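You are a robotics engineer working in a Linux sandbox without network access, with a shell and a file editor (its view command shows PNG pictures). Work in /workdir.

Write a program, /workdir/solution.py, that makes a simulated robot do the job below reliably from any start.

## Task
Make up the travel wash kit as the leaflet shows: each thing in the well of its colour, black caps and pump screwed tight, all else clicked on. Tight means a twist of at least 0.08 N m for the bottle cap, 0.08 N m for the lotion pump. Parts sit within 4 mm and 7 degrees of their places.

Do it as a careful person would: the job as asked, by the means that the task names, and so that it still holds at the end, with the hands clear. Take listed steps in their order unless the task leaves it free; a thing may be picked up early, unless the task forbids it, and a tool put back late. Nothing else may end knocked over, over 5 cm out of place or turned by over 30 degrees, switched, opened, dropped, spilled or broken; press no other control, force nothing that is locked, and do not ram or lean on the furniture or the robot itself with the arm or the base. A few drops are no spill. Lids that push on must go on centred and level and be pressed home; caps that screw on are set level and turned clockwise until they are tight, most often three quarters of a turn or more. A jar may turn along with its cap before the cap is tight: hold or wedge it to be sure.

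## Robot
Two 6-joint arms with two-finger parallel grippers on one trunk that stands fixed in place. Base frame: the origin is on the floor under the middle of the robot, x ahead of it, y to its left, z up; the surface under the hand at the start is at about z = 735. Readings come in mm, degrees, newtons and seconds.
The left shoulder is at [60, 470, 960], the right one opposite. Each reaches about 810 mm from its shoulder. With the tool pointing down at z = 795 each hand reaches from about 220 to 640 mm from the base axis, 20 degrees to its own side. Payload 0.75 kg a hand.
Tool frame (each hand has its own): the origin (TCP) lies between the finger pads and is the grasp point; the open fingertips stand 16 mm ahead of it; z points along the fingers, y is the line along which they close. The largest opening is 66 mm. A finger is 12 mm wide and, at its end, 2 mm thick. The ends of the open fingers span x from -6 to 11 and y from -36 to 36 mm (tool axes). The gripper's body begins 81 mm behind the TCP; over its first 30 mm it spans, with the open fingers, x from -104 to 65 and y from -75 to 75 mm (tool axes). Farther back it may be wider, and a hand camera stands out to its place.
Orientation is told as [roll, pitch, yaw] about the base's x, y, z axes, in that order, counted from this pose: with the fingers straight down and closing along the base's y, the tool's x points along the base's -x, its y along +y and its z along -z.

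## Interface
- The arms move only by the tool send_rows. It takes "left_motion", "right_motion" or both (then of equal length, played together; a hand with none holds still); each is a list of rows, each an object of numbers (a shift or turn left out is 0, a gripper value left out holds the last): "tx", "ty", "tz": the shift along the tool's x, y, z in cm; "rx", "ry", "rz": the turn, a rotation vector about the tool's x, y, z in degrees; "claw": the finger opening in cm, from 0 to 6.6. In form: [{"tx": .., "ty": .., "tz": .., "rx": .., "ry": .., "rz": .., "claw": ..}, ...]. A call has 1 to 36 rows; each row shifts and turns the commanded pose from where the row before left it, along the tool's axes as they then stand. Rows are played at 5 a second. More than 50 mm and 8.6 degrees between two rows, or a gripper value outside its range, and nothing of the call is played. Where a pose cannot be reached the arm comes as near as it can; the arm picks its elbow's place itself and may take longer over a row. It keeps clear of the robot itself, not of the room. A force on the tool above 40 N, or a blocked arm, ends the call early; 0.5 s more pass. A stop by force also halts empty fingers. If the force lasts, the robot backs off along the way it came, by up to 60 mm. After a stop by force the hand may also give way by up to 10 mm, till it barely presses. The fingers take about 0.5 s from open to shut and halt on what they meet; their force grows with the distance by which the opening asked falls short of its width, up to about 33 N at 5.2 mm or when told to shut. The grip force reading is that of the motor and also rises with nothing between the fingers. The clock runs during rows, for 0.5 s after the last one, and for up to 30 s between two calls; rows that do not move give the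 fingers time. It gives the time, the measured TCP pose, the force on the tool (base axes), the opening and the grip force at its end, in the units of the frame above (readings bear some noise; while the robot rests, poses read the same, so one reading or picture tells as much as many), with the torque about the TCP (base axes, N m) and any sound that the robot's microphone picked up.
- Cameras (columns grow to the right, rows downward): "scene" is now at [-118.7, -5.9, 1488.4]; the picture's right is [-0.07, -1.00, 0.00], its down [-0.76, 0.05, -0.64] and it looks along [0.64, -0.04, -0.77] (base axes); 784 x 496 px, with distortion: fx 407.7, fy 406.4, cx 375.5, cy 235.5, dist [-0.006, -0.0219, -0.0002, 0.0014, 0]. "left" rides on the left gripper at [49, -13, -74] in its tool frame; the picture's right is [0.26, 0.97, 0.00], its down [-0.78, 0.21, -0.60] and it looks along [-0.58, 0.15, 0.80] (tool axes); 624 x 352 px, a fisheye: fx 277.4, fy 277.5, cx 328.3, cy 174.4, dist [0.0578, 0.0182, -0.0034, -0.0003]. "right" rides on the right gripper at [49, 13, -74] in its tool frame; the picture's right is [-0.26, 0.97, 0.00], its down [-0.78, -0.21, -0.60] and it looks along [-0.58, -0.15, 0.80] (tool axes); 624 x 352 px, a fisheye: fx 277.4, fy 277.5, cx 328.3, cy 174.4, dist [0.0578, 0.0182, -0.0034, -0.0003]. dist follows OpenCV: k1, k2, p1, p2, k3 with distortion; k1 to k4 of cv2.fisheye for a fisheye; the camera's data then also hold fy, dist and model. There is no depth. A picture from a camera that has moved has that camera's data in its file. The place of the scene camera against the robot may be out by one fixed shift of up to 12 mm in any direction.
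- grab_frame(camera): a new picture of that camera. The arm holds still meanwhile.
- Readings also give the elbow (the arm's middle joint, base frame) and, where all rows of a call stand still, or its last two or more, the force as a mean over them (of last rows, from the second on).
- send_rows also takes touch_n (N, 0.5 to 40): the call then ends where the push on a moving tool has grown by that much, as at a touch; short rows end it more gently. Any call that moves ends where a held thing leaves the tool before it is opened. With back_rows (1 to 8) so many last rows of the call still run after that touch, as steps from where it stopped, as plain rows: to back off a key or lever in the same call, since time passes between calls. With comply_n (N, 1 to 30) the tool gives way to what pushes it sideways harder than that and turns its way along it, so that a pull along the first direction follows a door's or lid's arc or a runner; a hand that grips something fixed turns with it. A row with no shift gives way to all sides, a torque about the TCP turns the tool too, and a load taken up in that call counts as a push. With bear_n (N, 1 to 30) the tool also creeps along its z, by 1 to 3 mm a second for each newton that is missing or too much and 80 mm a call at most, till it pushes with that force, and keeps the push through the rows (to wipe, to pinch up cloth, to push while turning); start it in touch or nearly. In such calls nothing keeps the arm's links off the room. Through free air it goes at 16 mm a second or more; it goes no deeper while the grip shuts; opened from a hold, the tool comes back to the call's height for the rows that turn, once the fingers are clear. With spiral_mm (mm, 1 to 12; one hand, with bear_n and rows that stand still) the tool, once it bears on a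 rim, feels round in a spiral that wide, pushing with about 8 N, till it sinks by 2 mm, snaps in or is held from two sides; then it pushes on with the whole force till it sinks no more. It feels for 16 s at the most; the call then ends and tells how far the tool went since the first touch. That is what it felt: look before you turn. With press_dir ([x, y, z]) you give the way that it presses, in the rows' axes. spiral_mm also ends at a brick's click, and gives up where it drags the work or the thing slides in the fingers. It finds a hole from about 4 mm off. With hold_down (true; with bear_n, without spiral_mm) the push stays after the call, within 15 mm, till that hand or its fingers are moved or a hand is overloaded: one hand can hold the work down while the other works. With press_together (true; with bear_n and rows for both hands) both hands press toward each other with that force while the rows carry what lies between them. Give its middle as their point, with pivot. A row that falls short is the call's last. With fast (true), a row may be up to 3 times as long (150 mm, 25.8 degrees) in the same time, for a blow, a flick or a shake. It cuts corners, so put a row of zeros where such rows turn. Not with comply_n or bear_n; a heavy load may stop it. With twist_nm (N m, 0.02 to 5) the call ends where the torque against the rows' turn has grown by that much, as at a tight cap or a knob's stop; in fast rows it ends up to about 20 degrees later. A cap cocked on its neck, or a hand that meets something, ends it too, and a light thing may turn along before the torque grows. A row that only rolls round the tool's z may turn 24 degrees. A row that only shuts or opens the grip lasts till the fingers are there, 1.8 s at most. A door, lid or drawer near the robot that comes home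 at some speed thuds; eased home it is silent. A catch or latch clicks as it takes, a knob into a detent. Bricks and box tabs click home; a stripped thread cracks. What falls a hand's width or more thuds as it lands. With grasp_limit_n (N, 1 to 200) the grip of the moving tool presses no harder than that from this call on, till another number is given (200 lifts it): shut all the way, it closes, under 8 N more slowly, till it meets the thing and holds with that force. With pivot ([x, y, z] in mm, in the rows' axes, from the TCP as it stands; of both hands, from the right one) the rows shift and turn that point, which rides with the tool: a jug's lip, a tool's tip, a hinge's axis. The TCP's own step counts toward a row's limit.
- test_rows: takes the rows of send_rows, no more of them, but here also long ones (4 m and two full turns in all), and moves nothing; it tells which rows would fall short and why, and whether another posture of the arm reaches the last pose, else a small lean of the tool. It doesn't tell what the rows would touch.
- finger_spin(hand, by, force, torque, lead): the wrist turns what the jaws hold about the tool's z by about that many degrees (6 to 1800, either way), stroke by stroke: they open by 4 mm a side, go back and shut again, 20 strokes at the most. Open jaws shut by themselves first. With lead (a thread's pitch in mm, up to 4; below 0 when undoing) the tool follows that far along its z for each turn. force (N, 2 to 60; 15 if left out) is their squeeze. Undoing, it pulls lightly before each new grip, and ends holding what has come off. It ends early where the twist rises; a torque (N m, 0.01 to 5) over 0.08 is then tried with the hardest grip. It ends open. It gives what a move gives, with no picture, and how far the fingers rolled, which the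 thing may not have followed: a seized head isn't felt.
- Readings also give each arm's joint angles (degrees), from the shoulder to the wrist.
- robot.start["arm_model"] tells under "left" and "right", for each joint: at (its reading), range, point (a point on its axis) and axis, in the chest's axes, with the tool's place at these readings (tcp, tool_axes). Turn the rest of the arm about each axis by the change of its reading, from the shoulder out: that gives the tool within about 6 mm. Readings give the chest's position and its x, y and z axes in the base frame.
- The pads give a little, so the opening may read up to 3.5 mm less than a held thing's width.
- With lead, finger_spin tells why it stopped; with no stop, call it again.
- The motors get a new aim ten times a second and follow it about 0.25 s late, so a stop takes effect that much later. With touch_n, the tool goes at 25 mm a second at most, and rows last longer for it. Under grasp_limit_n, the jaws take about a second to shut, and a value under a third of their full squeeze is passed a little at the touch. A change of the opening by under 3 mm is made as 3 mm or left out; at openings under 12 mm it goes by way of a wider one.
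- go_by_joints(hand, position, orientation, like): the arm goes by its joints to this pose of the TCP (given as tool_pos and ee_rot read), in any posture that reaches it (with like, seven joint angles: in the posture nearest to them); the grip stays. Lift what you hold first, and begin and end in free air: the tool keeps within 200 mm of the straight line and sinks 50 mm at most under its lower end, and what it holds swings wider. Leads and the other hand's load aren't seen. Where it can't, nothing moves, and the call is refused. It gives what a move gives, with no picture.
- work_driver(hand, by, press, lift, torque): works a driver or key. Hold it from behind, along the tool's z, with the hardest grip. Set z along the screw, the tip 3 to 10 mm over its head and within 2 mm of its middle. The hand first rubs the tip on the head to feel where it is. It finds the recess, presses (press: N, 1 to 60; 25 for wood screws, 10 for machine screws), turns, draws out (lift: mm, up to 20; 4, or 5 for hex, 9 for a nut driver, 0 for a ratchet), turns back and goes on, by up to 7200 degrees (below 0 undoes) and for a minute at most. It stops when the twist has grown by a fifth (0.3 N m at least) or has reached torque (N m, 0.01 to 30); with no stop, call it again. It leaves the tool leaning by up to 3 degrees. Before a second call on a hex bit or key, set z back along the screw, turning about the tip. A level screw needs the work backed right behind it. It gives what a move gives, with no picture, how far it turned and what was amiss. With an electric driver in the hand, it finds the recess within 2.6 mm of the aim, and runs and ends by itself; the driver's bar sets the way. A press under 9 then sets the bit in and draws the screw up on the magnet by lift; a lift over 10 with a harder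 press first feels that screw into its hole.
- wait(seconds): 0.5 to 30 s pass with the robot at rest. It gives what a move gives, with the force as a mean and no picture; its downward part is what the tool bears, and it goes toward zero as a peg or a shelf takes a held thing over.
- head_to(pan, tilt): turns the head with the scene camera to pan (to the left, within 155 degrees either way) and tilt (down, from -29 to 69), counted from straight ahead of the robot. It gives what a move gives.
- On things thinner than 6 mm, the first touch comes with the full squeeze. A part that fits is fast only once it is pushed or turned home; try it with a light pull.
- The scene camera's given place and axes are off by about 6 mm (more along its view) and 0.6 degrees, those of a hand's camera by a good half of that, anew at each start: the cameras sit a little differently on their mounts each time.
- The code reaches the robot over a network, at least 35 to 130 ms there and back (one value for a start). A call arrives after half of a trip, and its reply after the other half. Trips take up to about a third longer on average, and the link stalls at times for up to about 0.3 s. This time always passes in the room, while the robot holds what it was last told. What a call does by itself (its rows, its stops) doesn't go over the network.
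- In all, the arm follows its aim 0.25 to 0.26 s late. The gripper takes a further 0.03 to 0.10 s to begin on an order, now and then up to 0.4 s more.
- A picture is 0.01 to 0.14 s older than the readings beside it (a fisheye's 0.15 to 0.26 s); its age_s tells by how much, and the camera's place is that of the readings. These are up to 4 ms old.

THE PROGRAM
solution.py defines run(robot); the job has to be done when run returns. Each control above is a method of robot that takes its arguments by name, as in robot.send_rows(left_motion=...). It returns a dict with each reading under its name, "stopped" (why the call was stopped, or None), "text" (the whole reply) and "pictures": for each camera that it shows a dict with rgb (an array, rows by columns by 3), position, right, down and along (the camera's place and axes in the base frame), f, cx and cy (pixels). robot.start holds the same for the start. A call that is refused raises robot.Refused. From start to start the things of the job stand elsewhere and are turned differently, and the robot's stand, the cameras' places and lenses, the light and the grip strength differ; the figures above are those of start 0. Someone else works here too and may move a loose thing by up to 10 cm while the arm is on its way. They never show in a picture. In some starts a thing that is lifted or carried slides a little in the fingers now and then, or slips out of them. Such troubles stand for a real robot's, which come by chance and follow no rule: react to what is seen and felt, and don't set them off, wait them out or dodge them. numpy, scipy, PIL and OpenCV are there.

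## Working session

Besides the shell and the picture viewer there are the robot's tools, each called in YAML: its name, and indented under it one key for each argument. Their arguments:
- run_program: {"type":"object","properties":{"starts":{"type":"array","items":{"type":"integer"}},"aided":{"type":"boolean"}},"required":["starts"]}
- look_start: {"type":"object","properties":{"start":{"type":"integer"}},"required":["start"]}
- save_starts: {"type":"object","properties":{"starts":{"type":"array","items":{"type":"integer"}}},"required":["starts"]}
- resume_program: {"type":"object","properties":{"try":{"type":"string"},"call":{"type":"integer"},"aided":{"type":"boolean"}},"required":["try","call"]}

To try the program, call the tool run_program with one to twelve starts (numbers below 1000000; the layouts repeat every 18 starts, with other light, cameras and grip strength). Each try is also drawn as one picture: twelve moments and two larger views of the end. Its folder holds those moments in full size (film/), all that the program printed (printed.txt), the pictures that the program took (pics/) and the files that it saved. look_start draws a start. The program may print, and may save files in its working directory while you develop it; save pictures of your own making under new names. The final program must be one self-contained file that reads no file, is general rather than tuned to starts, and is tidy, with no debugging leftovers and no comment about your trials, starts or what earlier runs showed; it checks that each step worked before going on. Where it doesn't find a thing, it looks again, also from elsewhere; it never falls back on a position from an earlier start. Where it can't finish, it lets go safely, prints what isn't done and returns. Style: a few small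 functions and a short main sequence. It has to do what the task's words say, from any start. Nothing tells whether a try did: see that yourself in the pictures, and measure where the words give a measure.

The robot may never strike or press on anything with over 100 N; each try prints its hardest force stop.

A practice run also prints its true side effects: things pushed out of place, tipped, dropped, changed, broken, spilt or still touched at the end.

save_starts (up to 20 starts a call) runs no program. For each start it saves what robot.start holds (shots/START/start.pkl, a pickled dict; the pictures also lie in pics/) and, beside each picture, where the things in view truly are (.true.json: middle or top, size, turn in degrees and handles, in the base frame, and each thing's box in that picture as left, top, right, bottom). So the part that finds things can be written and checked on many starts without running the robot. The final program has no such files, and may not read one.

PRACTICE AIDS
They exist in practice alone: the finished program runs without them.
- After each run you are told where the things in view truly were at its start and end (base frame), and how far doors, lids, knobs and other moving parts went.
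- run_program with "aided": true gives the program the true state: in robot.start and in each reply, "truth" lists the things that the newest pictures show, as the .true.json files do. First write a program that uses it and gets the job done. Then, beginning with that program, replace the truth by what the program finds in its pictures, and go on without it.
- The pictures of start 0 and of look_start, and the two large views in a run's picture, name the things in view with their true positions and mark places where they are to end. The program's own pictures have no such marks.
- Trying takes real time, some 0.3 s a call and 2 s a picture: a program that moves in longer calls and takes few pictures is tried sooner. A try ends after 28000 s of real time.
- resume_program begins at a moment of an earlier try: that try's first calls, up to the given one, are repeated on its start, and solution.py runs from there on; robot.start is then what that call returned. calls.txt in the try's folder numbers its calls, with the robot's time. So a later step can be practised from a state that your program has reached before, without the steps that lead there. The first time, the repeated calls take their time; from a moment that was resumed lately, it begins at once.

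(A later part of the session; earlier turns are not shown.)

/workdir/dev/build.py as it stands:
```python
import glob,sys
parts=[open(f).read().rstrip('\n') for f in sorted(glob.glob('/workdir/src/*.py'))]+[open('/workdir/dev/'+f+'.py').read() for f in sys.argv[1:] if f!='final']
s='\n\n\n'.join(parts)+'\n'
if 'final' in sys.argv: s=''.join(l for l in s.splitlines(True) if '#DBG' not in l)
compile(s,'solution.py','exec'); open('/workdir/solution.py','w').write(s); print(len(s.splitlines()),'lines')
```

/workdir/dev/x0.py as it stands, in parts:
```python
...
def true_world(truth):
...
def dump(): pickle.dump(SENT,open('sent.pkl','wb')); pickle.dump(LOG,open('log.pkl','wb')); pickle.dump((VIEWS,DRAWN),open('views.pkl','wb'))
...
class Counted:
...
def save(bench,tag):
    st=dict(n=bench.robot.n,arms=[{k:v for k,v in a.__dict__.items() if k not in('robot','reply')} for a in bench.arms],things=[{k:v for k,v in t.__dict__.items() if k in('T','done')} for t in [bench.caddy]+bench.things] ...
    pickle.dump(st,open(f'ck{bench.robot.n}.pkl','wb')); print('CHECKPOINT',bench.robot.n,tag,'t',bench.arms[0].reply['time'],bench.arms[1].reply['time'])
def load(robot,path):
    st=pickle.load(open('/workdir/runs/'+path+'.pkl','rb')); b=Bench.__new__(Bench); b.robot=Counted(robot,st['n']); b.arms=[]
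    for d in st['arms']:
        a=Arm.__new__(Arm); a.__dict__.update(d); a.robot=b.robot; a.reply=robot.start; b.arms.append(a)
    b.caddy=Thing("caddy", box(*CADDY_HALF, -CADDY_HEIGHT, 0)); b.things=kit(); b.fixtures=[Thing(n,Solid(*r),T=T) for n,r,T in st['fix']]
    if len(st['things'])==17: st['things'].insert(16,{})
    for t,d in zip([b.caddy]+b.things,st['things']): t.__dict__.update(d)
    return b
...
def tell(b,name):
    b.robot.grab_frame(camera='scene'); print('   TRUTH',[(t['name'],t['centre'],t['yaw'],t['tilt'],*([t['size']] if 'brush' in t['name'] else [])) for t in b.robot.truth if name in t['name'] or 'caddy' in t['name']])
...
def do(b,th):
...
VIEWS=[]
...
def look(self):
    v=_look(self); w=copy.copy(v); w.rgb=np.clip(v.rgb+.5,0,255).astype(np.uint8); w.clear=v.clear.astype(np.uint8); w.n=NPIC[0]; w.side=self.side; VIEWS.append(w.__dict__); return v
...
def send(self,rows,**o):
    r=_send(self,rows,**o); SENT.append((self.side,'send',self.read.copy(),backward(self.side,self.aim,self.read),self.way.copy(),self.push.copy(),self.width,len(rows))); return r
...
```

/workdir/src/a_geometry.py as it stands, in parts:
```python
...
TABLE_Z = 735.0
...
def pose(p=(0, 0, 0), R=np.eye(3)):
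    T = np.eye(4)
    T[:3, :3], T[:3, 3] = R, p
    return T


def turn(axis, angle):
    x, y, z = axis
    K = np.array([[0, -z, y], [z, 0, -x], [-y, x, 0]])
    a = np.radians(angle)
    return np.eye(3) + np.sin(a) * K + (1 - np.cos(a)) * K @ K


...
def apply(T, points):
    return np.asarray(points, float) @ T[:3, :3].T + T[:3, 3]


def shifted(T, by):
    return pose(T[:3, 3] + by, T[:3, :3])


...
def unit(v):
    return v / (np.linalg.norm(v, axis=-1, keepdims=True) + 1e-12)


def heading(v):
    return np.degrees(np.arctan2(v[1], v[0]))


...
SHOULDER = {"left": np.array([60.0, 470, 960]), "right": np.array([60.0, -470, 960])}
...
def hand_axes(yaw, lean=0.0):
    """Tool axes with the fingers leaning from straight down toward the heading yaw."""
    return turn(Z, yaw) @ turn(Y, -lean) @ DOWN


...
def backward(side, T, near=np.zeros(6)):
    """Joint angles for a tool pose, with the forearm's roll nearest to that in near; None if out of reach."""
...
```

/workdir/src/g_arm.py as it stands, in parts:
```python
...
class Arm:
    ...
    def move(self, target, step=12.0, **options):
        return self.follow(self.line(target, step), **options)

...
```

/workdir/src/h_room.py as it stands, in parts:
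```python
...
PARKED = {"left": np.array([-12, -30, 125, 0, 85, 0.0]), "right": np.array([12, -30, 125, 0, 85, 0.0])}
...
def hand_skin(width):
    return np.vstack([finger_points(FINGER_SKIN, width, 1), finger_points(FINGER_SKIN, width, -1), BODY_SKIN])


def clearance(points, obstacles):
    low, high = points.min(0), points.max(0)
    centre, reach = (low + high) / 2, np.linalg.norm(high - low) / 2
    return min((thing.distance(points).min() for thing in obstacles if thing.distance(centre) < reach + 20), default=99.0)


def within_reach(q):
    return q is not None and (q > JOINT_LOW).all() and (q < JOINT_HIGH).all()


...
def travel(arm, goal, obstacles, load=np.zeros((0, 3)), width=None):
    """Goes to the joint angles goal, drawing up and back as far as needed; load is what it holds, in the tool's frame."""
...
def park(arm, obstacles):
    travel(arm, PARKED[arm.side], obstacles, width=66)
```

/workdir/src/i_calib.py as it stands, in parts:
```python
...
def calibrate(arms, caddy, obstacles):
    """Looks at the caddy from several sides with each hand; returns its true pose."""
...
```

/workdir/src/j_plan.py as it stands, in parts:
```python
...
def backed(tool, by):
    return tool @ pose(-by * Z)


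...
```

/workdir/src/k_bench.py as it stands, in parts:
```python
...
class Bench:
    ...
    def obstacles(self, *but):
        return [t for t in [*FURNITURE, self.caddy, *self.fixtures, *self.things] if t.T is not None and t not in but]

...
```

View /workdir/tmp/m.png

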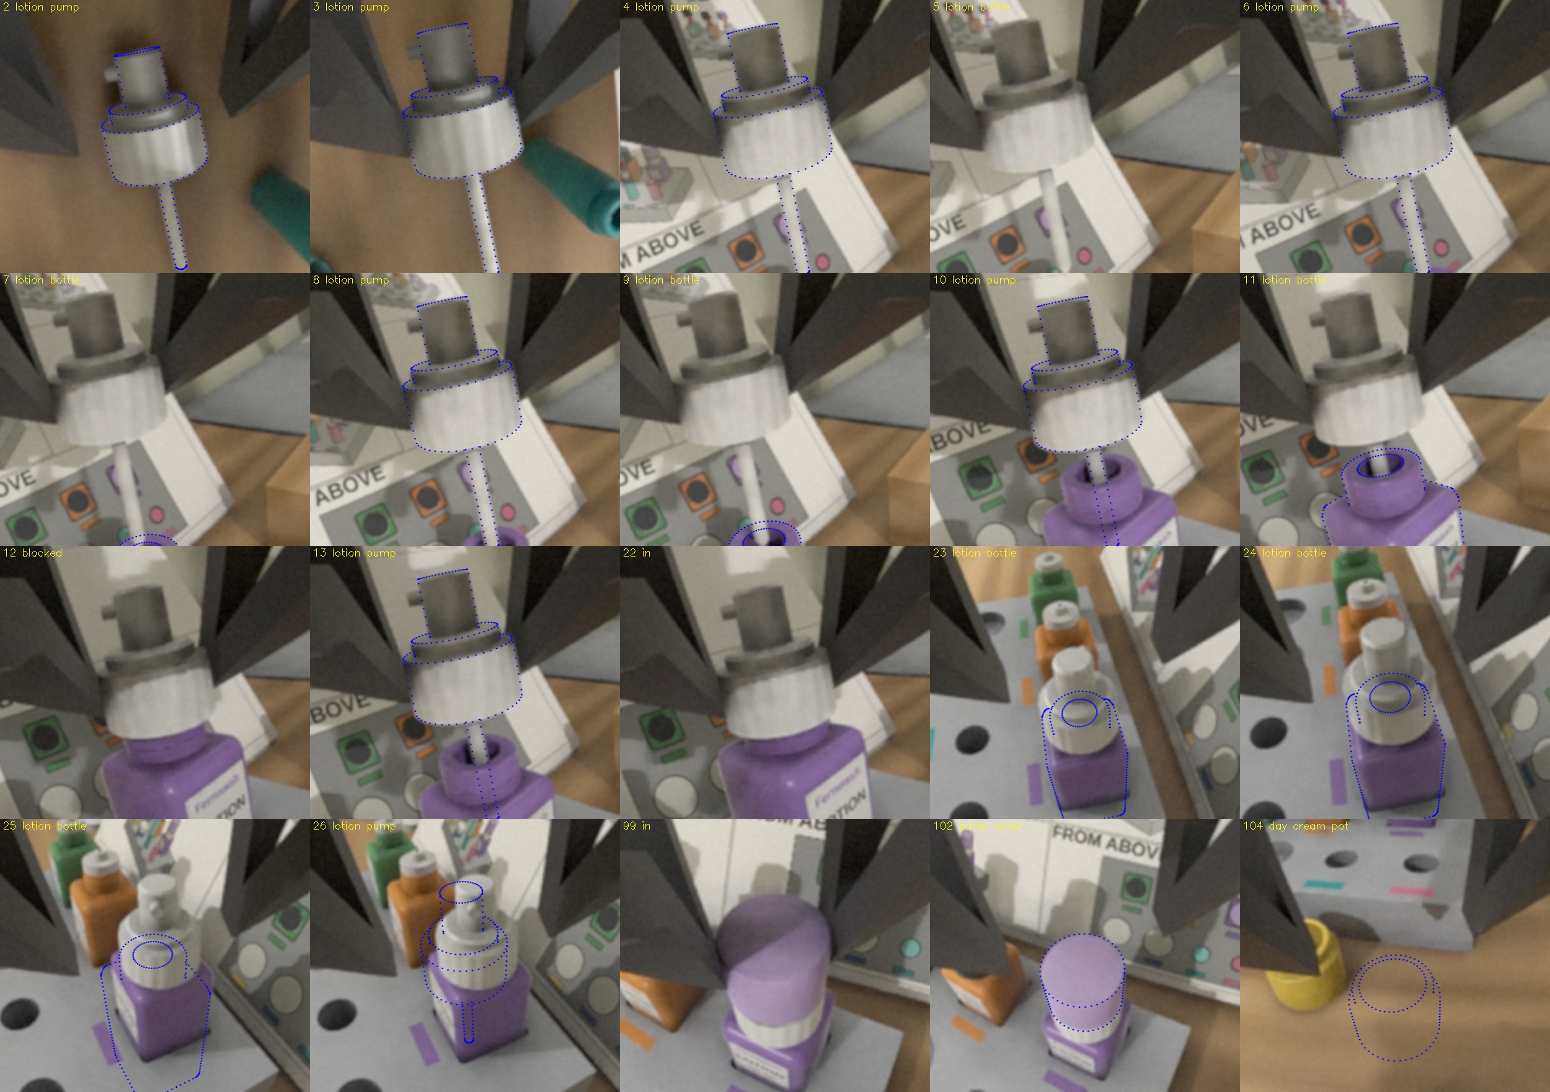

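```bash
cd /workdir
cat > dev/x6.py <<'E'
def relocate(b,th):
    for a in b.arms: park(a,b.obstacles())
    b.robot.grab_frame(camera='scene')
    c=[np.array(t['centre']) for t in b.robot.truth if t['name']==th.name and t['centre'][2]<790]
    c=min(c,key=lambda c:np.linalg.norm(c-th.middle))+[5,0,0]
    th.T=shifted(th.T,(c-th.middle)*[1,1,0])
def run(robot):
    b=load(robot,'019_start0/ck667')
    try:
        for th in b.things[9:]:
            try: do(b,th)
            except Trouble as e:
                print('TROUBLE',e)
                a=[x for x in b.arms if abs(x.q-PARKED[x.side]).max()>10][0]
                if 'where' not in str(e): raise
                a.move(backed(a.tool,50)); relocate(b,th); do(b,th)
        save(b,'end')
        for a in b.arms: park(a,b.obstacles())
        tell(b,'')
    finally: dump()
E
python3 dev/build.py x0 x6
```

```text
1358 lines
```

resume_program:
  try: "019_start0"
  call: 667
  aided: true

```text
start 0: the program crashed; ended at 1196 s after 10 calls; force stops 0; side effects: kit day is still touched; picture: runs/020_start0/film.png
truly, at the start (base frame, mm): wash kit caddy middle [459.0, -71.0, 751.0], turned -89.0 degrees; shampoo bottle middle [376.0, 338.0, 774.0], turned 157.0 degrees; conditioner bottle middle [396.0, 172.0, 774.0], turned -65.0 degrees; lotion bottle middle [341.0, -44.0, 774.0], turned -143.0 degrees; day cream pot middle [336.0, -131.0, 750.0], turned 9.0 degrees; night cream pot middle [274.0, -157.0, 750.0], turned 88.0 degrees; toothbrush handle middle [251.0, -304.0, 770.0], turned -58.0 degrees; lip balm middle [265.0, -1.0, 766.0], turned 93.0 degrees; bottle nozzle middle [348.0, 114.0, 743.0], turned -118.0 degrees; bottle cap middle [531.0, 309.0, 747.0], turned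 20.0 degrees; bottle nozzle middle [411.0, 96.0, 743.0], turned 122.0 degrees; bottle cap middle [335.0, 167.0, 747.0], turned -128.0 degrees; pot lid middle [296.0, 273.0, 740.0], turned 49.0 degrees; pot lid middle [575.0, 207.0, 740.0], turned 82.0 degrees; lotion pump middle [298.0, -332.0, 750.0], turned -87.0 degrees; pump cover middle [404.0, -314.0, 747.0], turned -77.0 degrees
truly, at the end (base frame, mm): wash kit caddy middle [443.0, -44.0, 751.0], turned -69.0 degrees; shampoo bottle middle [452.0, 29.0, 780.0], turned 110.0 degrees; conditioner bottle middle [475.0, -33.0, 780.0], turned -69.0 degrees; lotion bottle middle [499.0, -94.0, 780.0], turned -69.0 degrees; day cream pot middle [337.0, -129.0, 751.0], turned 6.0 degrees; night cream pot middle [274.0, -157.0, 750.0], turned 88.0 degrees; toothbrush handle middle [251.0, -304.0, 770.0], turned -58.0 degrees; lip balm middle [265.0, -1.0, 766.0], turned 93.0 degrees; bottle nozzle middle [452.0, 29.0, 819.0], turned -117.0 degrees; bottle cap middle [536.0, 2.0, 751.0], turned -111.0 degrees; bottle nozzle middle [475.0, -34.0, 819.0], turned 122.0 degrees; bottle cap middle [491.0, -61.0, 779.0], turned -173.0 degrees; pot lid middle [296.0, 273.0, 740.0], turned 49.0 degrees; pot lid middle [575.0, 207.0, 740.0], turned 82.0 degrees; lotion pump middle [499.0, -94.0, 803.0], turned -22.0 degrees; pump cover middle [355.0, -334.0, 747.0], turned -77.0 degrees
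CHECKPOINT 667 day cream pot t 1181.9 1181.9
  plan day cream pot 1.6 right 20 0 21 36 [444.95  23.46 751.  ] True
   travel right share 0.15 spare 13.8 needed 25.0 rows 13
      see day cream pot [ 1.16  0.48 -1.34] [ 0.01 -0.2  -0.  ] 0.89 118 grow 0.11
        ^o 0
      glide miss [-0.15 -0.58 -0.34] drift [-0.11 -0.4  -0.24] [-1.  1. -1. -1. -1.  1.]
      see day cream pot [ 1.11  0.81 -1.  ] [-0.01 -0.35  0.  ] 0.89 236 grow 0.07
        ^o 1
      glide miss [0.84 0.26 0.25] drift [ 0.48 -0.22 -0.06] [-1.  1. -1. -1. -1.  1.]
      see day cream pot [ 1.22  0.94 -0.01] [-0.04 -0.27  0.  ] 0.77 306 grow -0.1
        ^o 2
      glide miss [-1.02 -1.   -0.98] drift [-0.23 -0.93 -0.75] [-1.  1. -1. -1. -1.  1.]
TROUBLE the fingers did not close on it
Traceback (most recent call last):
  File "solution.py", line 1348, in run
    try: do(b,th)
         ~~^^^^^^
  File "solution.py", line 1305, in do
    save(b,th.name); h,goal=fetch(b,th); a=h.arm
                            ~~~~~^^^^^^
  File "solution.py", line 1301, in fetch
    h=take(b,th,a,hand)
  File "solution.py", line 1111, in take
    shut(arm, thing)
    ~~~~^^^^^^^^^^^^
  File "solution.py", line 1058, in shut
    raise Trouble("the fingers did not close on it")
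<run_path>.Trouble: the fingers did not close on it
```

```bash
cd /workdir
cat > dev/x8.py <<'E'
def spot_view(arm,point,obstacles,distance=300):
    found=[]
    for yaw,lean,roll in itertools.product((-40,-20,0,20,40),(-15,0,15,30),(-30,0,30)):
        R=hand_axes(heading(point-SHOULDER[arm.side])+yaw,lean)@turn(Z,roll)
        sight=R@unit(arm.nominal_mount[:3,2]+0.15*Z)
        T=pose(point-distance*sight-R@arm.nominal_mount[:3,3],R); q=backward(arm.side,T)
        if within_reach(q) and q[4]>20 and T[2,3]>TABLE_Z+150 and clearance(apply(T,hand_skin(66)),obstacles)>45: found.append((lean/15+abs(yaw)/30+abs(roll)/30+max(0,50-q[2])/10,q))
    return min(found,key=lambda f:f[0])[1] if found else None
def run(robot):
    D=dict(scene=[],truth0=robot.start['truth'],start={k:v for k,v in robot.start.items() if k!='truth'})
    b=Bench(Counted(robot)); b.things,b.caddy,leaflet=true_world(robot.start['truth']); b.fixtures=[leaflet]
    for a in b.arms: park(a,b.obstacles())
    def scene():
        r=robot.grab_frame(camera='scene'); D['scene'].append((r['pictures']['scene'],r['truth']))
    scene()
    for pan,tl in ((0,48),(20,44),(-20,44),(0,48)):
        robot.head_to(pan=pan,tilt=tl); scene()
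    try:
        D['caddy']=calibrate(b.arms,b.caddy.T,b.obstacles()); D['errors']=[a.errors for a in b.arms]; D['ncal']=len(VIEWS); D['hand_truth']=[]
        for a,s in zip(b.arms,(1,-1)):
            for x,y in ((600,330),(350,330),(330,80)):
                q=spot_view(a,np.array([x,s*y,TABLE_Z]),b.obstacles())
                if q is None: print('none',x,y); continue
                travel(a,q,b.obstacles()); a.send([{}]); a.look(); D['hand_truth'].append(b.robot.truth)
            park(a,b.obstacles())
    finally:
        pickle.dump(D,open('data.pkl','wb')); dump()
        for _ in range(30): print()
E
python3 dev/build.py x0 x8
```

```text
1366 lines
```

run_program:
  starts: [18,19,20,21,22,23,24,25,26]
  aided: true

```text
start 18: the program ran to its end; ended at 126 s after 93 calls; force stops 0; side effects: none; picture: runs/021_start18/film.png
truly, at the start (base frame, mm): wash kit caddy middle [459.0, -71.0, 751.0], turned -89.0 degrees; shampoo bottle middle [376.0, 338.0, 774.0], turned 157.0 degrees; conditioner bottle middle [396.0, 172.0, 774.0], turned -65.0 degrees; lotion bottle middle [341.0, -44.0, 774.0], turned -143.0 degrees; day cream pot middle [336.0, -131.0, 750.0], turned 9.0 degrees; night cream pot middle [274.0, -157.0, 750.0], turned 88.0 degrees; toothbrush handle middle [251.0, -304.0, 770.0], turned -58.0 degrees; lip balm middle [265.0, -1.0, 766.0], turned 93.0 degrees; bottle nozzle middle [348.0, 114.0, 743.0], turned -118.0 degrees; bottle cap middle [531.0, 309.0, 747.0], turned 20.0 degrees; bottle nozzle middle [411.0, 96.0, 743.0], turned 122.0 degrees; bottle cap middle [335.0, 167.0, 747.0], turned -128.0 degrees; pot lid middle [296.0, 273.0, 740.0], turned 49.0 degrees; pot lid middle [575.0,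 207.0, 740.0], turned 82.0 degrees; lotion pump middle [298.0, -332.0, 750.0], turned -87.0 degrees; pump cover middle [404.0, -314.0, 747.0], turned -77.0 degrees
truly, at the end (base frame, mm): wash kit caddy middle [459.0, -71.0, 751.0], turned -89.0 degrees; shampoo bottle middle [376.0, 338.0, 774.0], turned 157.0 degrees; conditioner bottle middle [396.0, 172.0, 774.0], turned -65.0 degrees; lotion bottle middle [341.0, -44.0, 774.0], turned -143.0 degrees; day cream pot middle [336.0, -131.0, 750.0], turned 9.0 degrees; night cream pot middle [274.0, -157.0, 750.0], turned 88.0 degrees; toothbrush handle middle [251.0, -304.0, 770.0], turned -58.0 degrees; lip balm middle [265.0, -1.0, 766.0], turned 93.0 degrees; bottle nozzle middle [348.0, 114.0, 743.0], turned -118.0 degrees; bottle cap middle [531.0, 309.0, 747.0], turned 20.0 degrees; bottle nozzle middle [411.0, 96.0, 743.0], turned 122.0 degrees; bottle cap middle [335.0, 167.0, 747.0], turned -128.0 degrees; pot lid middle [296.0, 273.0, 740.0], turned 49.0 degrees; pot lid middle [575.0, 207.0, 740.0], turned 82.0 degrees; lotion pump middle [298.0, -332.0, 750.0], turned -87.0 degrees; pump cover middle [404.0, -314.0, 747.0], turned -77.0 degrees
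   travel left share 0 spare 74.0 needed 25.0 rows 12
   travel right share 0 spare 74.0 needed 25.0 rows 9
   travel left share 0 spare 44.4 needed 25.0 rows 17
   fingers 66.0 [  2.7  -13.47  96.3 ] 0.99
   caddy 1.0
   travel left share 0 spare 19.8 needed 25.0 rows 21
   fingers 39.9 [  2.68 -13.52  96.25] 0.99
   caddy 0.94
   travel left share 0 spare 15.5 needed 25.0 rows 8
   fingers 66.0 [  2.68 -13.43  96.23] 1.0
   caddy 0.96
   travel left share 0 spare 19.7 needed 25.0 rows 7
   fingers 52.1 [  2.7  -13.53  96.52] 0.98
   caddy 0.94
   travel left share 0 spare 39.9 needed 25.0 rows 11
   fingers 66.0 [  2.7  -13.53  96.45] 0.98
   caddy 1.0
   travel left share 0 spare 39.9 needed 25.0 rows 14
   fingers 66.0 [  2.67 -13.49  96.37] 0.98
   caddy 1.0
   travel left share 0 spare 37.6 needed 25.0 rows 24
   travel right share 0 spare 74.0 needed 25.0 rows 13
   fingers 66.0 [ -1.86 -15.45 100.53] 0.98
   caddy 1.0
   travel right share 0 spare 23.7 needed 25.0 rows 19
   fingers 39.9 [ -1.88 -15.17  99.76] 0.98
   caddy 1.0
   travel right share 0 spare 22.8 needed 25.0 rows 8
   fingers 66.0 [ -1.86 -15.14 100.01] 0.98
   caddy 0.99
   travel right share 0 spare 65.4 needed 25.0 rows 18
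   fingers 52.1 [ -1.92 -15.4  100.57] 0.99
   caddy 0.99
   travel right share 0 spare 74.0 needed 25.0 rows 16
   fingers 66.0 [ -1.89 -15.25 100.14] 0.99
   caddy 1.0
   travel right share 0 spare 45.1 needed 25.0 rows 5
   fingers 66.0 [ -1.85 -15.17  99.99] 1.0
   caddy 1.0
   travel right share 0 spare 46.0 needed 25.0 rows 20
   errors left [ 0.   -0.21 -0.11 -0.35 -1.8   3.27  0.02 -0.02  0.08  0.56 -1.26 -0.53  0.23 -0.18 -0.06] 6
   errors right [-0.05 -0.17 -0.09  0.29 -1.52  1.04  0.02 -0.    0.02 -0.08  1.07 -3.03  0.13  0.21  0.15] 6
   misfit 0.477279883794502 1.3947063557976564
   travel left share 0 spare 32.8 needed 25.0 rows 15
   travel left share 0 spare 18.4 needed 25.0 rows 14
   travel left share 0 spare 74.0 needed 25.0 rows 8
   travel left share 0 spare 74.0 needed 25.0 rows 13
   travel right share 0 spare 46.6 needed 25.0 rows 10
   travel right share 0 spare 52.2 needed 25.0 rows 11
   travel right share 0 spare 74.0 needed 25.0 rows 8
   travel right share 0 spare 74.0 needed 25.0 rows 13

start 19: the program ran to its end; ended at 131 s after 93 calls; force stops 0; side effects: none; picture: runs/021_start19/film.png
truly, at the start (base frame, mm): wash kit caddy middle [511.0, -44.0, 751.0], turned -90.0 degrees; shampoo bottle middle [504.0, 317.0, 774.0], turned 142.0 degrees; conditioner bottle middle [349.0, 48.0, 774.0], turned -59.0 degrees; lotion bottle middle [363.0, 168.0, 774.0], turned -29.0 degrees; day cream pot middle [402.0, -312.0, 750.0], turned -11.0 degrees; night cream pot middle [484.0, 119.0, 750.0], turned 162.0 degrees; toothbrush handle middle [413.0, -99.0, 770.0], turned -157.0 degrees; lip balm middle [334.0, -184.0, 766.0], turned 27.0 degrees; bottle nozzle middle [454.0, 276.0, 743.0], turned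 176.0 degrees; bottle cap middle [515.0, 207.0, 747.0], turned 149.0 degrees; bottle nozzle middle [603.0, 334.0, 743.0], turned 97.0 degrees; bottle cap middle [456.0, 191.0, 747.0], turned 60.0 degrees; pot lid middle [433.0, 334.0, 740.0], turned 174.0 degrees; pot lid middle [362.0, 307.0, 740.0], turned 32.0 degrees; lotion pump middle [509.0, -219.0, 750.0], turned -143.0 degrees; pump cover middle [343.0, -109.0, 747.0], turned 18.0 degrees
truly, at the end (base frame, mm): wash kit caddy middle [511.0, -44.0, 751.0], turned -90.0 degrees; shampoo bottle middle [504.0, 317.0, 774.0], turned 142.0 degrees; conditioner bottle middle [349.0, 48.0, 774.0], turned -59.0 degrees; lotion bottle middle [363.0, 168.0, 774.0], turned -29.0 degrees; day cream pot middle [402.0, -312.0, 750.0], turned -11.0 degrees; night cream pot middle [484.0, 119.0, 750.0], turned 162.0 degrees; toothbrush handle middle [413.0, -99.0, 770.0], turned -157.0 degrees; lip balm middle [334.0, -184.0, 766.0], turned 27.0 degrees; bottle nozzle middle [454.0, 276.0, 743.0], turned 176.0 degrees; bottle cap middle [515.0, 207.0, 747.0], turned 149.0 degrees; bottle nozzle middle [603.0, 334.0, 743.0], turned 97.0 degrees; bottle cap middle [456.0, 191.0, 747.0], turned 60.0 degrees; pot lid middle [433.0, 334.0, 740.0], turned 174.0 degrees; pot lid middle [362.0, 307.0, 740.0], turned 32.0 degrees; lotion pump middle [509.0, -219.0, 750.0], turned -143.0 degrees; pump cover middle [343.0, -109.0, 747.0], turned 18.0 degrees
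   travel left share 0 spare 74.0 needed 25.0 rows 11
   travel right share 0 spare 74.0 needed 25.0 rows 10
   travel left share 0 spare 45.8 needed 25.0 rows 17
   fingers 65.9 [ -1.08 -11.78  92.12] 0.98
   caddy 0.99
   travel left share 0 spare 40.6 needed 25.0 rows 20
   fingers 39.9 [ -1.11 -11.89  92.32] 0.99
   caddy 0.94
   travel left share 0 spare 40.1 needed 25.0 rows 6
   fingers 65.9 [ -1.13 -11.81  92.18] 0.99
   caddy 0.97
   travel left share 0 spare 48.0 needed 25.0 rows 10
   fingers 52.1 [ -1.11 -11.93  92.57] 0.98
   caddy 0.9
   travel left share 0 spare 34.8 needed 25.0 rows 8
   fingers 65.9 [ -1.1  -11.82  92.2 ] 0.99
   caddy 0.99
   travel left share 0 spare 44.6 needed 25.0 rows 21
   fingers 65.9 [ -1.12 -11.79  92.14] 0.98
   caddy 1.0
   travel left share 0 spare 54.6 needed 25.0 rows 23
   travel right share 0 spare 74.0 needed 25.0 rows 15
   fingers 65.9 [ -0.55 -17.5   96.38] 0.98
   caddy 0.97
   travel right share 0 spare 44.1 needed 25.0 rows 15
   fingers 39.9 [ -0.59 -17.48  96.18] 0.96
   caddy 0.98
   travel right share 0 spare 43.4 needed 25.0 rows 10
   fingers 65.9 [ -0.57 -17.53  96.39] 1.0
   caddy 1.0
   travel right share 0 spare 27.8 needed 25.0 rows 21
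   fingers 52.1 [  0.09 -11.24  90.58] 0.56
   caddy 0.89
   travel right share 0 spare 25.0 needed 25.0 rows 13
   fingers 65.9 [ -0.02 -13.49  92.75] 0.6
   caddy 0.99
   travel right share 0 spare 34.8 needed 25.0 rows 7
   fingers 65.9 [ -0.53 -17.6   96.52] 0.99
   caddy 0.92
   travel right share 0 spare 46.5 needed 25.0 rows 23
   errors left [ 2.11 -0.33  0.46 -2.82  3.2   1.89 -0.01  0.05  0.06 -0.04  2.1   3.58  0.07  0.3   0.04] 6
   errors right [-1.07 -0.32 -0.36  4.86 -0.47  2.19  0.02  0.02  0.18 -4.29 -0.71 -1.49 -0.14 -0.32 -0.08] 6
   misfit 0.8882554720168839 2.4107291659226777
   travel left share 0 spare 30.3 needed 25.0 rows 15
   travel left share 0 spare 33.6 needed 25.0 rows 13
   travel left share 0 spare 74.0 needed 25.0 rows 8
   travel left share 0 spare 74.0 needed 25.0 rows 13
   travel right share 0 spare 49.7 needed 25.0 rows 11
   travel right share 0 spare 61.3 needed 25.0 rows 8
   travel right share 0 spare 74.0 needed 25.0 rows 8
   travel right share 0 spare 74.0 needed 25.0 rows 13

start 20: the program ran to its end; ended at 129 s after 93 calls; force stops 0; side effects: none; picture: runs/021_start20/film.png
truly, at the start (base frame, mm): wash kit caddy middle [450.0, -101.0, 751.0], turned -89.0 degrees; shampoo bottle middle [560.0, 261.0, 774.0], turned -63.0 degrees; conditioner bottle middle [363.0, 165.0, 774.0], turned 5.0 degrees; lotion bottle middle [443.0, 236.0, 774.0], turned 88.0 degrees; day cream pot middle [288.0, -186.0, 750.0], turned -110.0 degrees; night cream pot middle [274.0, 211.0, 750.0], turned -142.0 degrees; toothbrush handle middle [352.0, -375.0, 770.0], turned -75.0 degrees; lip balm middle [502.0, -247.0, 766.0], turned -170.0 degrees; bottle nozzle middle [400.0, 40.0, 743.0], turned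 -90.0 degrees; bottle cap middle [287.0, -56.0, 747.0], turned 0.0 degrees; bottle nozzle middle [364.0, 270.0, 743.0], turned -172.0 degrees; bottle cap middle [294.0, 148.0, 747.0], turned 175.0 degrees; pot lid middle [338.0, 35.0, 740.0], turned 156.0 degrees; pot lid middle [555.0, 161.0, 740.0], turned -64.0 degrees; lotion pump middle [315.0, -296.0, 750.0], turned -132.0 degrees; pump cover middle [494.0, -409.0, 747.0], turned -6.0 degrees
truly, at the end (base frame, mm): wash kit caddy middle [450.0, -101.0, 751.0], turned -89.0 degrees; shampoo bottle middle [560.0, 261.0, 774.0], turned -63.0 degrees; conditioner bottle middle [363.0, 165.0, 774.0], turned 5.0 degrees; lotion bottle middle [443.0, 236.0, 774.0], turned 88.0 degrees; day cream pot middle [288.0, -186.0, 750.0], turned -110.0 degrees; night cream pot middle [274.0, 211.0, 750.0], turned -142.0 degrees; toothbrush handle middle [352.0, -375.0, 770.0], turned -75.0 degrees; lip balm middle [502.0, -247.0, 766.0], turned -170.0 degrees; bottle nozzle middle [400.0, 40.0, 743.0], turned -90.0 degrees; bottle cap middle [287.0, -56.0, 747.0], turned 0.0 degrees; bottle nozzle middle [364.0, 270.0, 743.0], turned -172.0 degrees; bottle cap middle [294.0, 148.0, 747.0], turned 175.0 degrees; pot lid middle [338.0, 35.0, 740.0], turned 156.0 degrees; pot lid middle [555.0, 161.0, 740.0], turned -64.0 degrees; lotion pump middle [315.0, -296.0, 750.0], turned -132.0 degrees; pump cover middle [494.0, -409.0, 747.0], turned -6.0 degrees
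   travel left share 0 spare 74.0 needed 25.0 rows 16
   travel right share 0 spare 74.0 needed 25.0 rows 6
   travel left share 0 spare 74.0 needed 25.0 rows 18
   fingers 65.9 [  0.98 -13.79  89.74] 0.55
   caddy 0.99
   travel left share 0 spare 61.8 needed 25.0 rows 20
   fingers 40.0 [  1.72 -15.29 100.69] 0.54
   caddy 0.9
   travel left share 0 spare 61.7 needed 25.0 rows 6
   fingers 65.9 [  2.27 -14.54  93.69] 0.57
   caddy 0.95
   travel left share 0 spare 59.9 needed 25.0 rows 10
   fingers 51.8 [  0.65 -13.55  92.05] 0.52
   caddy 0.95
   travel left share 0 spare 74.0 needed 25.0 rows 8
   fingers 65.9 [  2.89 -14.43  98.03] 0.66
   caddy 0.97
   travel left share 0 spare 36.7 needed 25.0 rows 21
   fingers 65.9 [  0.09 -13.41  87.09] 0.89
   caddy 0.98
   travel left share 0 spare 36.4 needed 25.0 rows 24
   travel right share 0 spare 74.0 needed 25.0 rows 12
   fingers 65.9 [ -0.14 -16.24  95.3 ] 0.8
   caddy 1.0
   travel right share 0 spare 35.0 needed 25.0 rows 20
   fingers 40.0 [  1.54 -15.21  90.69] 0.96
   caddy 0.96
   travel right share 0 spare 25.1 needed 25.0 rows 5
   fingers 65.9 [  1.57 -15.13  90.52] 0.94
   caddy 0.97
   travel right share 0 spare 27.7 needed 25.0 rows 13
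   fingers 51.8 [  0.42 -15.9   94.02] 0.8
   caddy 1.0
   travel right share 0 spare 74.0 needed 25.0 rows 24
   fingers 65.9 [ -1.35 -17.11  99.22] 0.74
   caddy 1.0
   travel right share 0 spare 74.0 needed 25.0 rows 6
   fingers 65.9 [ -0.45 -16.39  96.19] 0.8
   caddy 0.99
   travel right share 0 spare 74.0 needed 25.0 rows 20
   errors left [ 1.53 -1.78  0.57 -4.34 -0.77 -2.22 -0.    0.02  0.18 -3.02  4.12  5.04 -0.18  0.02 -0.18] 6
   errors right [ 0.89  0.11  0.31 -3.03 -3.15  3.94  0.03  0.1  -0.19 -4.09 -2.38  1.41  0.21 -0.08  0.25] 6
   misfit 3.530000232556796 15.227443001770004
   travel left share 0 spare 56.4 needed 25.0 rows 16
   travel left share 0 spare 43.5 needed 25.0 rows 14
   travel left share 0 spare 74.0 needed 25.0 rows 8
   travel left share 0 spare 74.0 needed 25.0 rows 13
   travel right share 0 spare 37.0 needed 25.0 rows 10
   travel right share 0 spare 42.7 needed 25.0 rows 11
   travel right share 0 spare 74.0 needed 25.0 rows 8
   travel right share 0 spare 74.0 needed 25.0 rows 13

start 21: the program ran to its end; ended at 126 s after 93 calls; force stops 0; side effects: none; picture: runs/021_start21/film.png
truly, at the start (base frame, mm): wash kit caddy middle [501.0, -34.0, 751.0], turned -91.0 degrees; shampoo bottle middle [539.0, 257.0, 774.0], turned -36.0 degrees; conditioner bottle middle [391.0, 146.0, 774.0], turned 34.0 degrees; lotion bottle middle [744.0, 263.0, 774.0], turned 121.0 degrees; day cream pot middle [478.0, 251.0, 750.0], turned -179.0 degrees; night cream pot middle [387.0, 76.0, 750.0], turned -167.0 degrees; toothbrush handle middle [408.0, -60.0, 770.0], turned 0.0 degrees; lip balm middle [344.0, -212.0, 766.0], turned 99.0 degrees; bottle nozzle middle [406.0, 261.0, 743.0], turned 15.0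 degrees; bottle cap middle [360.0, -34.0, 747.0], turned -120.0 degrees; bottle nozzle middle [292.0, 150.0, 743.0], turned -113.0 degrees; bottle cap middle [323.0, -142.0, 747.0], turned 69.0 degrees; pot lid middle [347.0, 292.0, 740.0], turned -163.0 degrees; pot lid middle [300.0, 402.0, 740.0], turned 1.0 degrees; lotion pump middle [480.0, -247.0, 750.0], turned 106.0 degrees; pump cover middle [675.0, -296.0, 747.0], turned -21.0 degrees
truly, at the end (base frame, mm): wash kit caddy middle [501.0, -34.0, 751.0], turned -91.0 degrees; shampoo bottle middle [539.0, 257.0, 774.0], turned -36.0 degrees; conditioner bottle middle [391.0, 146.0, 774.0], turned 34.0 degrees; lotion bottle middle [744.0, 263.0, 774.0], turned 121.0 degrees; day cream pot middle [478.0, 251.0, 750.0], turned -179.0 degrees; night cream pot middle [387.0, 76.0, 750.0], turned -167.0 degrees; toothbrush handle middle [408.0, -60.0, 770.0], turned 0.0 degrees; lip balm middle [344.0, -212.0, 766.0], turned 99.0 degrees; bottle nozzle middle [406.0, 261.0, 743.0], turned 15.0 degrees; bottle cap middle [360.0, -34.0, 747.0], turned -120.0 degrees; bottle nozzle middle [292.0, 150.0, 743.0], turned -113.0 degrees; bottle cap middle [323.0, -142.0, 747.0], turned 69.0 degrees; pot lid middle [347.0, 292.0, 740.0], turned -163.0 degrees; pot lid middle [300.0, 402.0, 740.0], turned 1.0 degrees; lotion pump middle [480.0, -247.0, 750.0], turned 106.0 degrees; pump cover middle [675.0, -296.0, 747.0], turned -21.0 degrees
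   travel left share 0 spare 74.0 needed 25.0 rows 8
   travel right share 0 spare 74.0 needed 25.0 rows 14
   travel left share 0 spare 74.0 needed 25.0 rows 19
   fingers 65.9 [  1.97 -10.06  93.36] 0.95
   caddy 1.0
   travel left share 0 spare 36.2 needed 25.0 rows 22
   fingers 40.0 [  1.94 -10.24  93.84] 0.98
   caddy 0.96
   travel left share 0 spare 33.3 needed 25.0 rows 13
   fingers 65.9 [  1.95 -10.19  93.6 ] 0.98
   caddy 0.99
   travel left share 0 spare 63.9 needed 25.0 rows 7
   fingers 51.8 [  1.92 -10.11  93.28] 0.99
   caddy 0.98
   travel left share 0 spare 56.2 needed 25.0 rows 21
   fingers 65.9 [  1.94 -10.12  93.56] 1.0
   caddy 1.0
   travel left share 0 spare 21.6 needed 25.0 rows 7
   fingers 65.9 [  1.9  -10.1   93.51] 0.96
   caddy 1.0
   travel left share 0 spare 24.9 needed 25.0 rows 26
   travel right share 0 spare 74.0 needed 25.0 rows 15
   fingers 65.9 [ -2.88 -12.47 102.74] 0.99
   caddy 0.97
   travel right share 0 spare 27.8 needed 25.0 rows 20
   fingers 40.0 [ -2.81 -12.43 102.65] 0.99
   caddy 0.97
   travel right share 0 spare 26.0 needed 25.0 rows 6
   fingers 65.9 [ -2.88 -12.51 102.83] 1.0
   caddy 0.99
   travel right share 0 spare 41.5 needed 25.0 rows 11
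   fingers 51.8 [ -2.87 -12.44 102.39] 1.0
   caddy 0.95
   travel right share 0 spare 44.9 needed 25.0 rows 16
   fingers 65.9 [ -2.89 -12.55 102.89] 1.0
   caddy 0.97
   travel right share 0 spare 74.0 needed 25.0 rows 10
   fingers 65.9 [ -2.85 -12.6  102.94] 0.98
   caddy 1.0
   travel right share 0 spare 74.0 needed 25.0 rows 20
   errors left [-0.34  0.28 -0.55  2.6   2.05 -2.24  0.01 -0.01 -0.06  1.43 -1.12  3.74  0.04 -0.01 -0.01] 6
   errors right [ 0.34 -0.3   0.06  0.96 -1.21 -0.96  0.01 -0.01  0.06  4.45  2.36 -2.99 -0.34  0.5   0.27] 6
   misfit 0.4659343329658864 1.3460914819518275
   travel left share 0 spare 21.7 needed 25.0 rows 14
   travel left share 0 spare 24.6 needed 25.0 rows 13
   travel left share 0 spare 74.0 needed 25.0 rows 8
   travel left share 0 spare 74.0 needed 25.0 rows 13
   travel right share 0 spare 38.5 needed 25.0 rows 10
   travel right share 0 spare 49.7 needed 25.0 rows 8
   travel right share 0 spare 74.0 needed 25.0 rows 8
   travel right share 0 spare 74.0 needed 25.0 rows 13

start 22: the program ran to its end; ended at 124 s after 93 calls; force stops 0; side effects: none; picture: runs/021_start22/film.png
truly, at the start (base frame, mm): wash kit caddy middle [499.0, 2.0, 751.0], turned -92.0 degrees; shampoo bottle middle [527.0, 221.0, 774.0], turned -1.0 degrees; conditioner bottle middle [447.0, 259.0, 774.0], turned 51.0 degrees; lotion bottle middle [389.0, 198.0, 774.0], turned 77.0 degrees; day cream pot middle [346.0, -245.0, 750.0], turned 160.0 degrees; night cream pot middle [315.0, 96.0, 750.0], turned -162.0 degrees; toothbrush handle middle [392.0, 20.0, 770.0], turned -21.0 degrees; lip balm middle [477.0, -256.0, 766.0], turned -94.0 degrees; bottle nozzle middle [288.0, 155.0, 743.0], turned 178.0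 degrees; bottle cap middle [383.0, -69.0, 747.0], turned 141.0 degrees; bottle nozzle middle [488.0, 363.0, 743.0], turned -27.0 degrees; bottle cap middle [312.0, 256.0, 747.0], turned -108.0 degrees; pot lid middle [303.0, 318.0, 740.0], turned -47.0 degrees; pot lid middle [574.0, 292.0, 740.0], turned -128.0 degrees; lotion pump middle [477.0, -187.0, 750.0], turned 135.0 degrees; pump cover middle [454.0, -326.0, 747.0], turned 105.0 degrees
truly, at the end (base frame, mm): wash kit caddy middle [499.0, 2.0, 751.0], turned -92.0 degrees; shampoo bottle middle [527.0, 221.0, 774.0], turned -1.0 degrees; conditioner bottle middle [447.0, 259.0, 774.0], turned 51.0 degrees; lotion bottle middle [389.0, 198.0, 774.0], turned 77.0 degrees; day cream pot middle [346.0, -245.0, 750.0], turned 160.0 degrees; night cream pot middle [315.0, 96.0, 750.0], turned -162.0 degrees; toothbrush handle middle [392.0, 20.0, 770.0], turned -21.0 degrees; lip balm middle [477.0, -256.0, 766.0], turned -94.0 degrees; bottle nozzle middle [288.0, 155.0, 743.0], turned 178.0 degrees; bottle cap middle [383.0, -69.0, 747.0], turned 141.0 degrees; bottle nozzle middle [488.0, 363.0, 743.0], turned -27.0 degrees; bottle cap middle [312.0, 256.0, 747.0], turned -108.0 degrees; pot lid middle [303.0, 318.0, 740.0], turned -47.0 degrees; pot lid middle [574.0, 292.0, 740.0], turned -128.0 degrees; lotion pump middle [477.0, -187.0, 750.0], turned 135.0 degrees; pump cover middle [454.0, -326.0, 747.0], turned 105.0 degrees
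   travel left share 0 spare 74.0 needed 25.0 rows 12
   travel right share 0 spare 74.0 needed 25.0 rows 9
   travel left share 0 spare 74.0 needed 25.0 rows 17
   fingers 66.1 [  1.24 -12.58  99.1 ] 0.93
   caddy 0.99
   travel left share 0 spare 34.8 needed 25.0 rows 22
   fingers 39.9 [  1.22 -12.51  98.69] 0.96
   caddy 0.96
   travel left share 0 spare 31.9 needed 25.0 rows 14
   fingers 66.1 [  1.23 -12.47  98.99] 0.99
   caddy 0.99
   travel left share 0 spare 43.1 needed 25.0 rows 6
   fingers 52.1 [  1.23 -12.5   99.03] 0.99
   caddy 1.0
   travel left share 0 spare 43.8 needed 25.0 rows 21
   fingers 66.1 [  1.21 -12.42  98.9 ] 0.99
   caddy 1.0
   travel left share 0 spare 29.8 needed 25.0 rows 8
   fingers 66.1 [  1.17 -12.49  99.  ] 0.98
   caddy 1.0
   travel left share 0 spare 32.5 needed 25.0 rows 26
   travel right share 0 spare 74.0 needed 25.0 rows 17
   fingers 66.1 [  1.7  -15.13  93.04] 0.98
   caddy 1.0
   travel right share 0 spare 52.3 needed 25.0 rows 17
   fingers 39.9 [  1.65 -15.09  92.76] 0.99
   caddy 0.97
   travel right share 0 spare 46.4 needed 25.0 rows 8
   fingers 66.1 [  1.68 -15.11  93.05] 0.99
   caddy 1.0
   travel right share 0 spare 60.3 needed 25.0 rows 11
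   fingers 52.1 [ -0.2  -16.57  99.63] 0.82
   caddy 1.0
   travel right share 0 spare 50.0 needed 25.0 rows 16
   fingers 66.1 [  1.66 -15.08  92.92] 0.96
   caddy 1.0
   travel right share 0 spare 74.0 needed 25.0 rows 7
   fingers 66.1 [  1.67 -15.09  92.91] 0.99
   caddy 1.0
   travel right share 0 spare 74.0 needed 25.0 rows 20
   errors left [ 0.23 -0.41  0.23 -0.97 -1.41  0.94  0.02  0.    0.16  2.57 -1.26 -2.28  0.08  0.44  0.38] 6
   errors right [ 0.47 -0.14  0.21 -1.11 -1.83  2.36  0.03  0.02  0.05 -2.94 -3.01  3.11 -0.02 -0.07  0.03] 6
   misfit 2.260391361017004 20.193722730554292
   travel left share 0 spare 61.5 needed 25.0 rows 10
   travel left share 0 spare 74.0 needed 25.0 rows 8
   travel left share 0 spare 74.0 needed 25.0 rows 8
   travel left share 0 spare 74.0 needed 25.0 rows 13
   travel right share 0 spare 39.9 needed 25.0 rows 10
   travel right share 0 spare 51.6 needed 25.0 rows 8
   travel right share 0 spare 74.0 needed 25.0 rows 8
   travel right share 0 spare 74.0 needed 25.0 rows 13

start 23: the program ran to its end; ended at 127 s after 93 calls; force stops 0; side effects: none; picture: runs/021_start23/film.png
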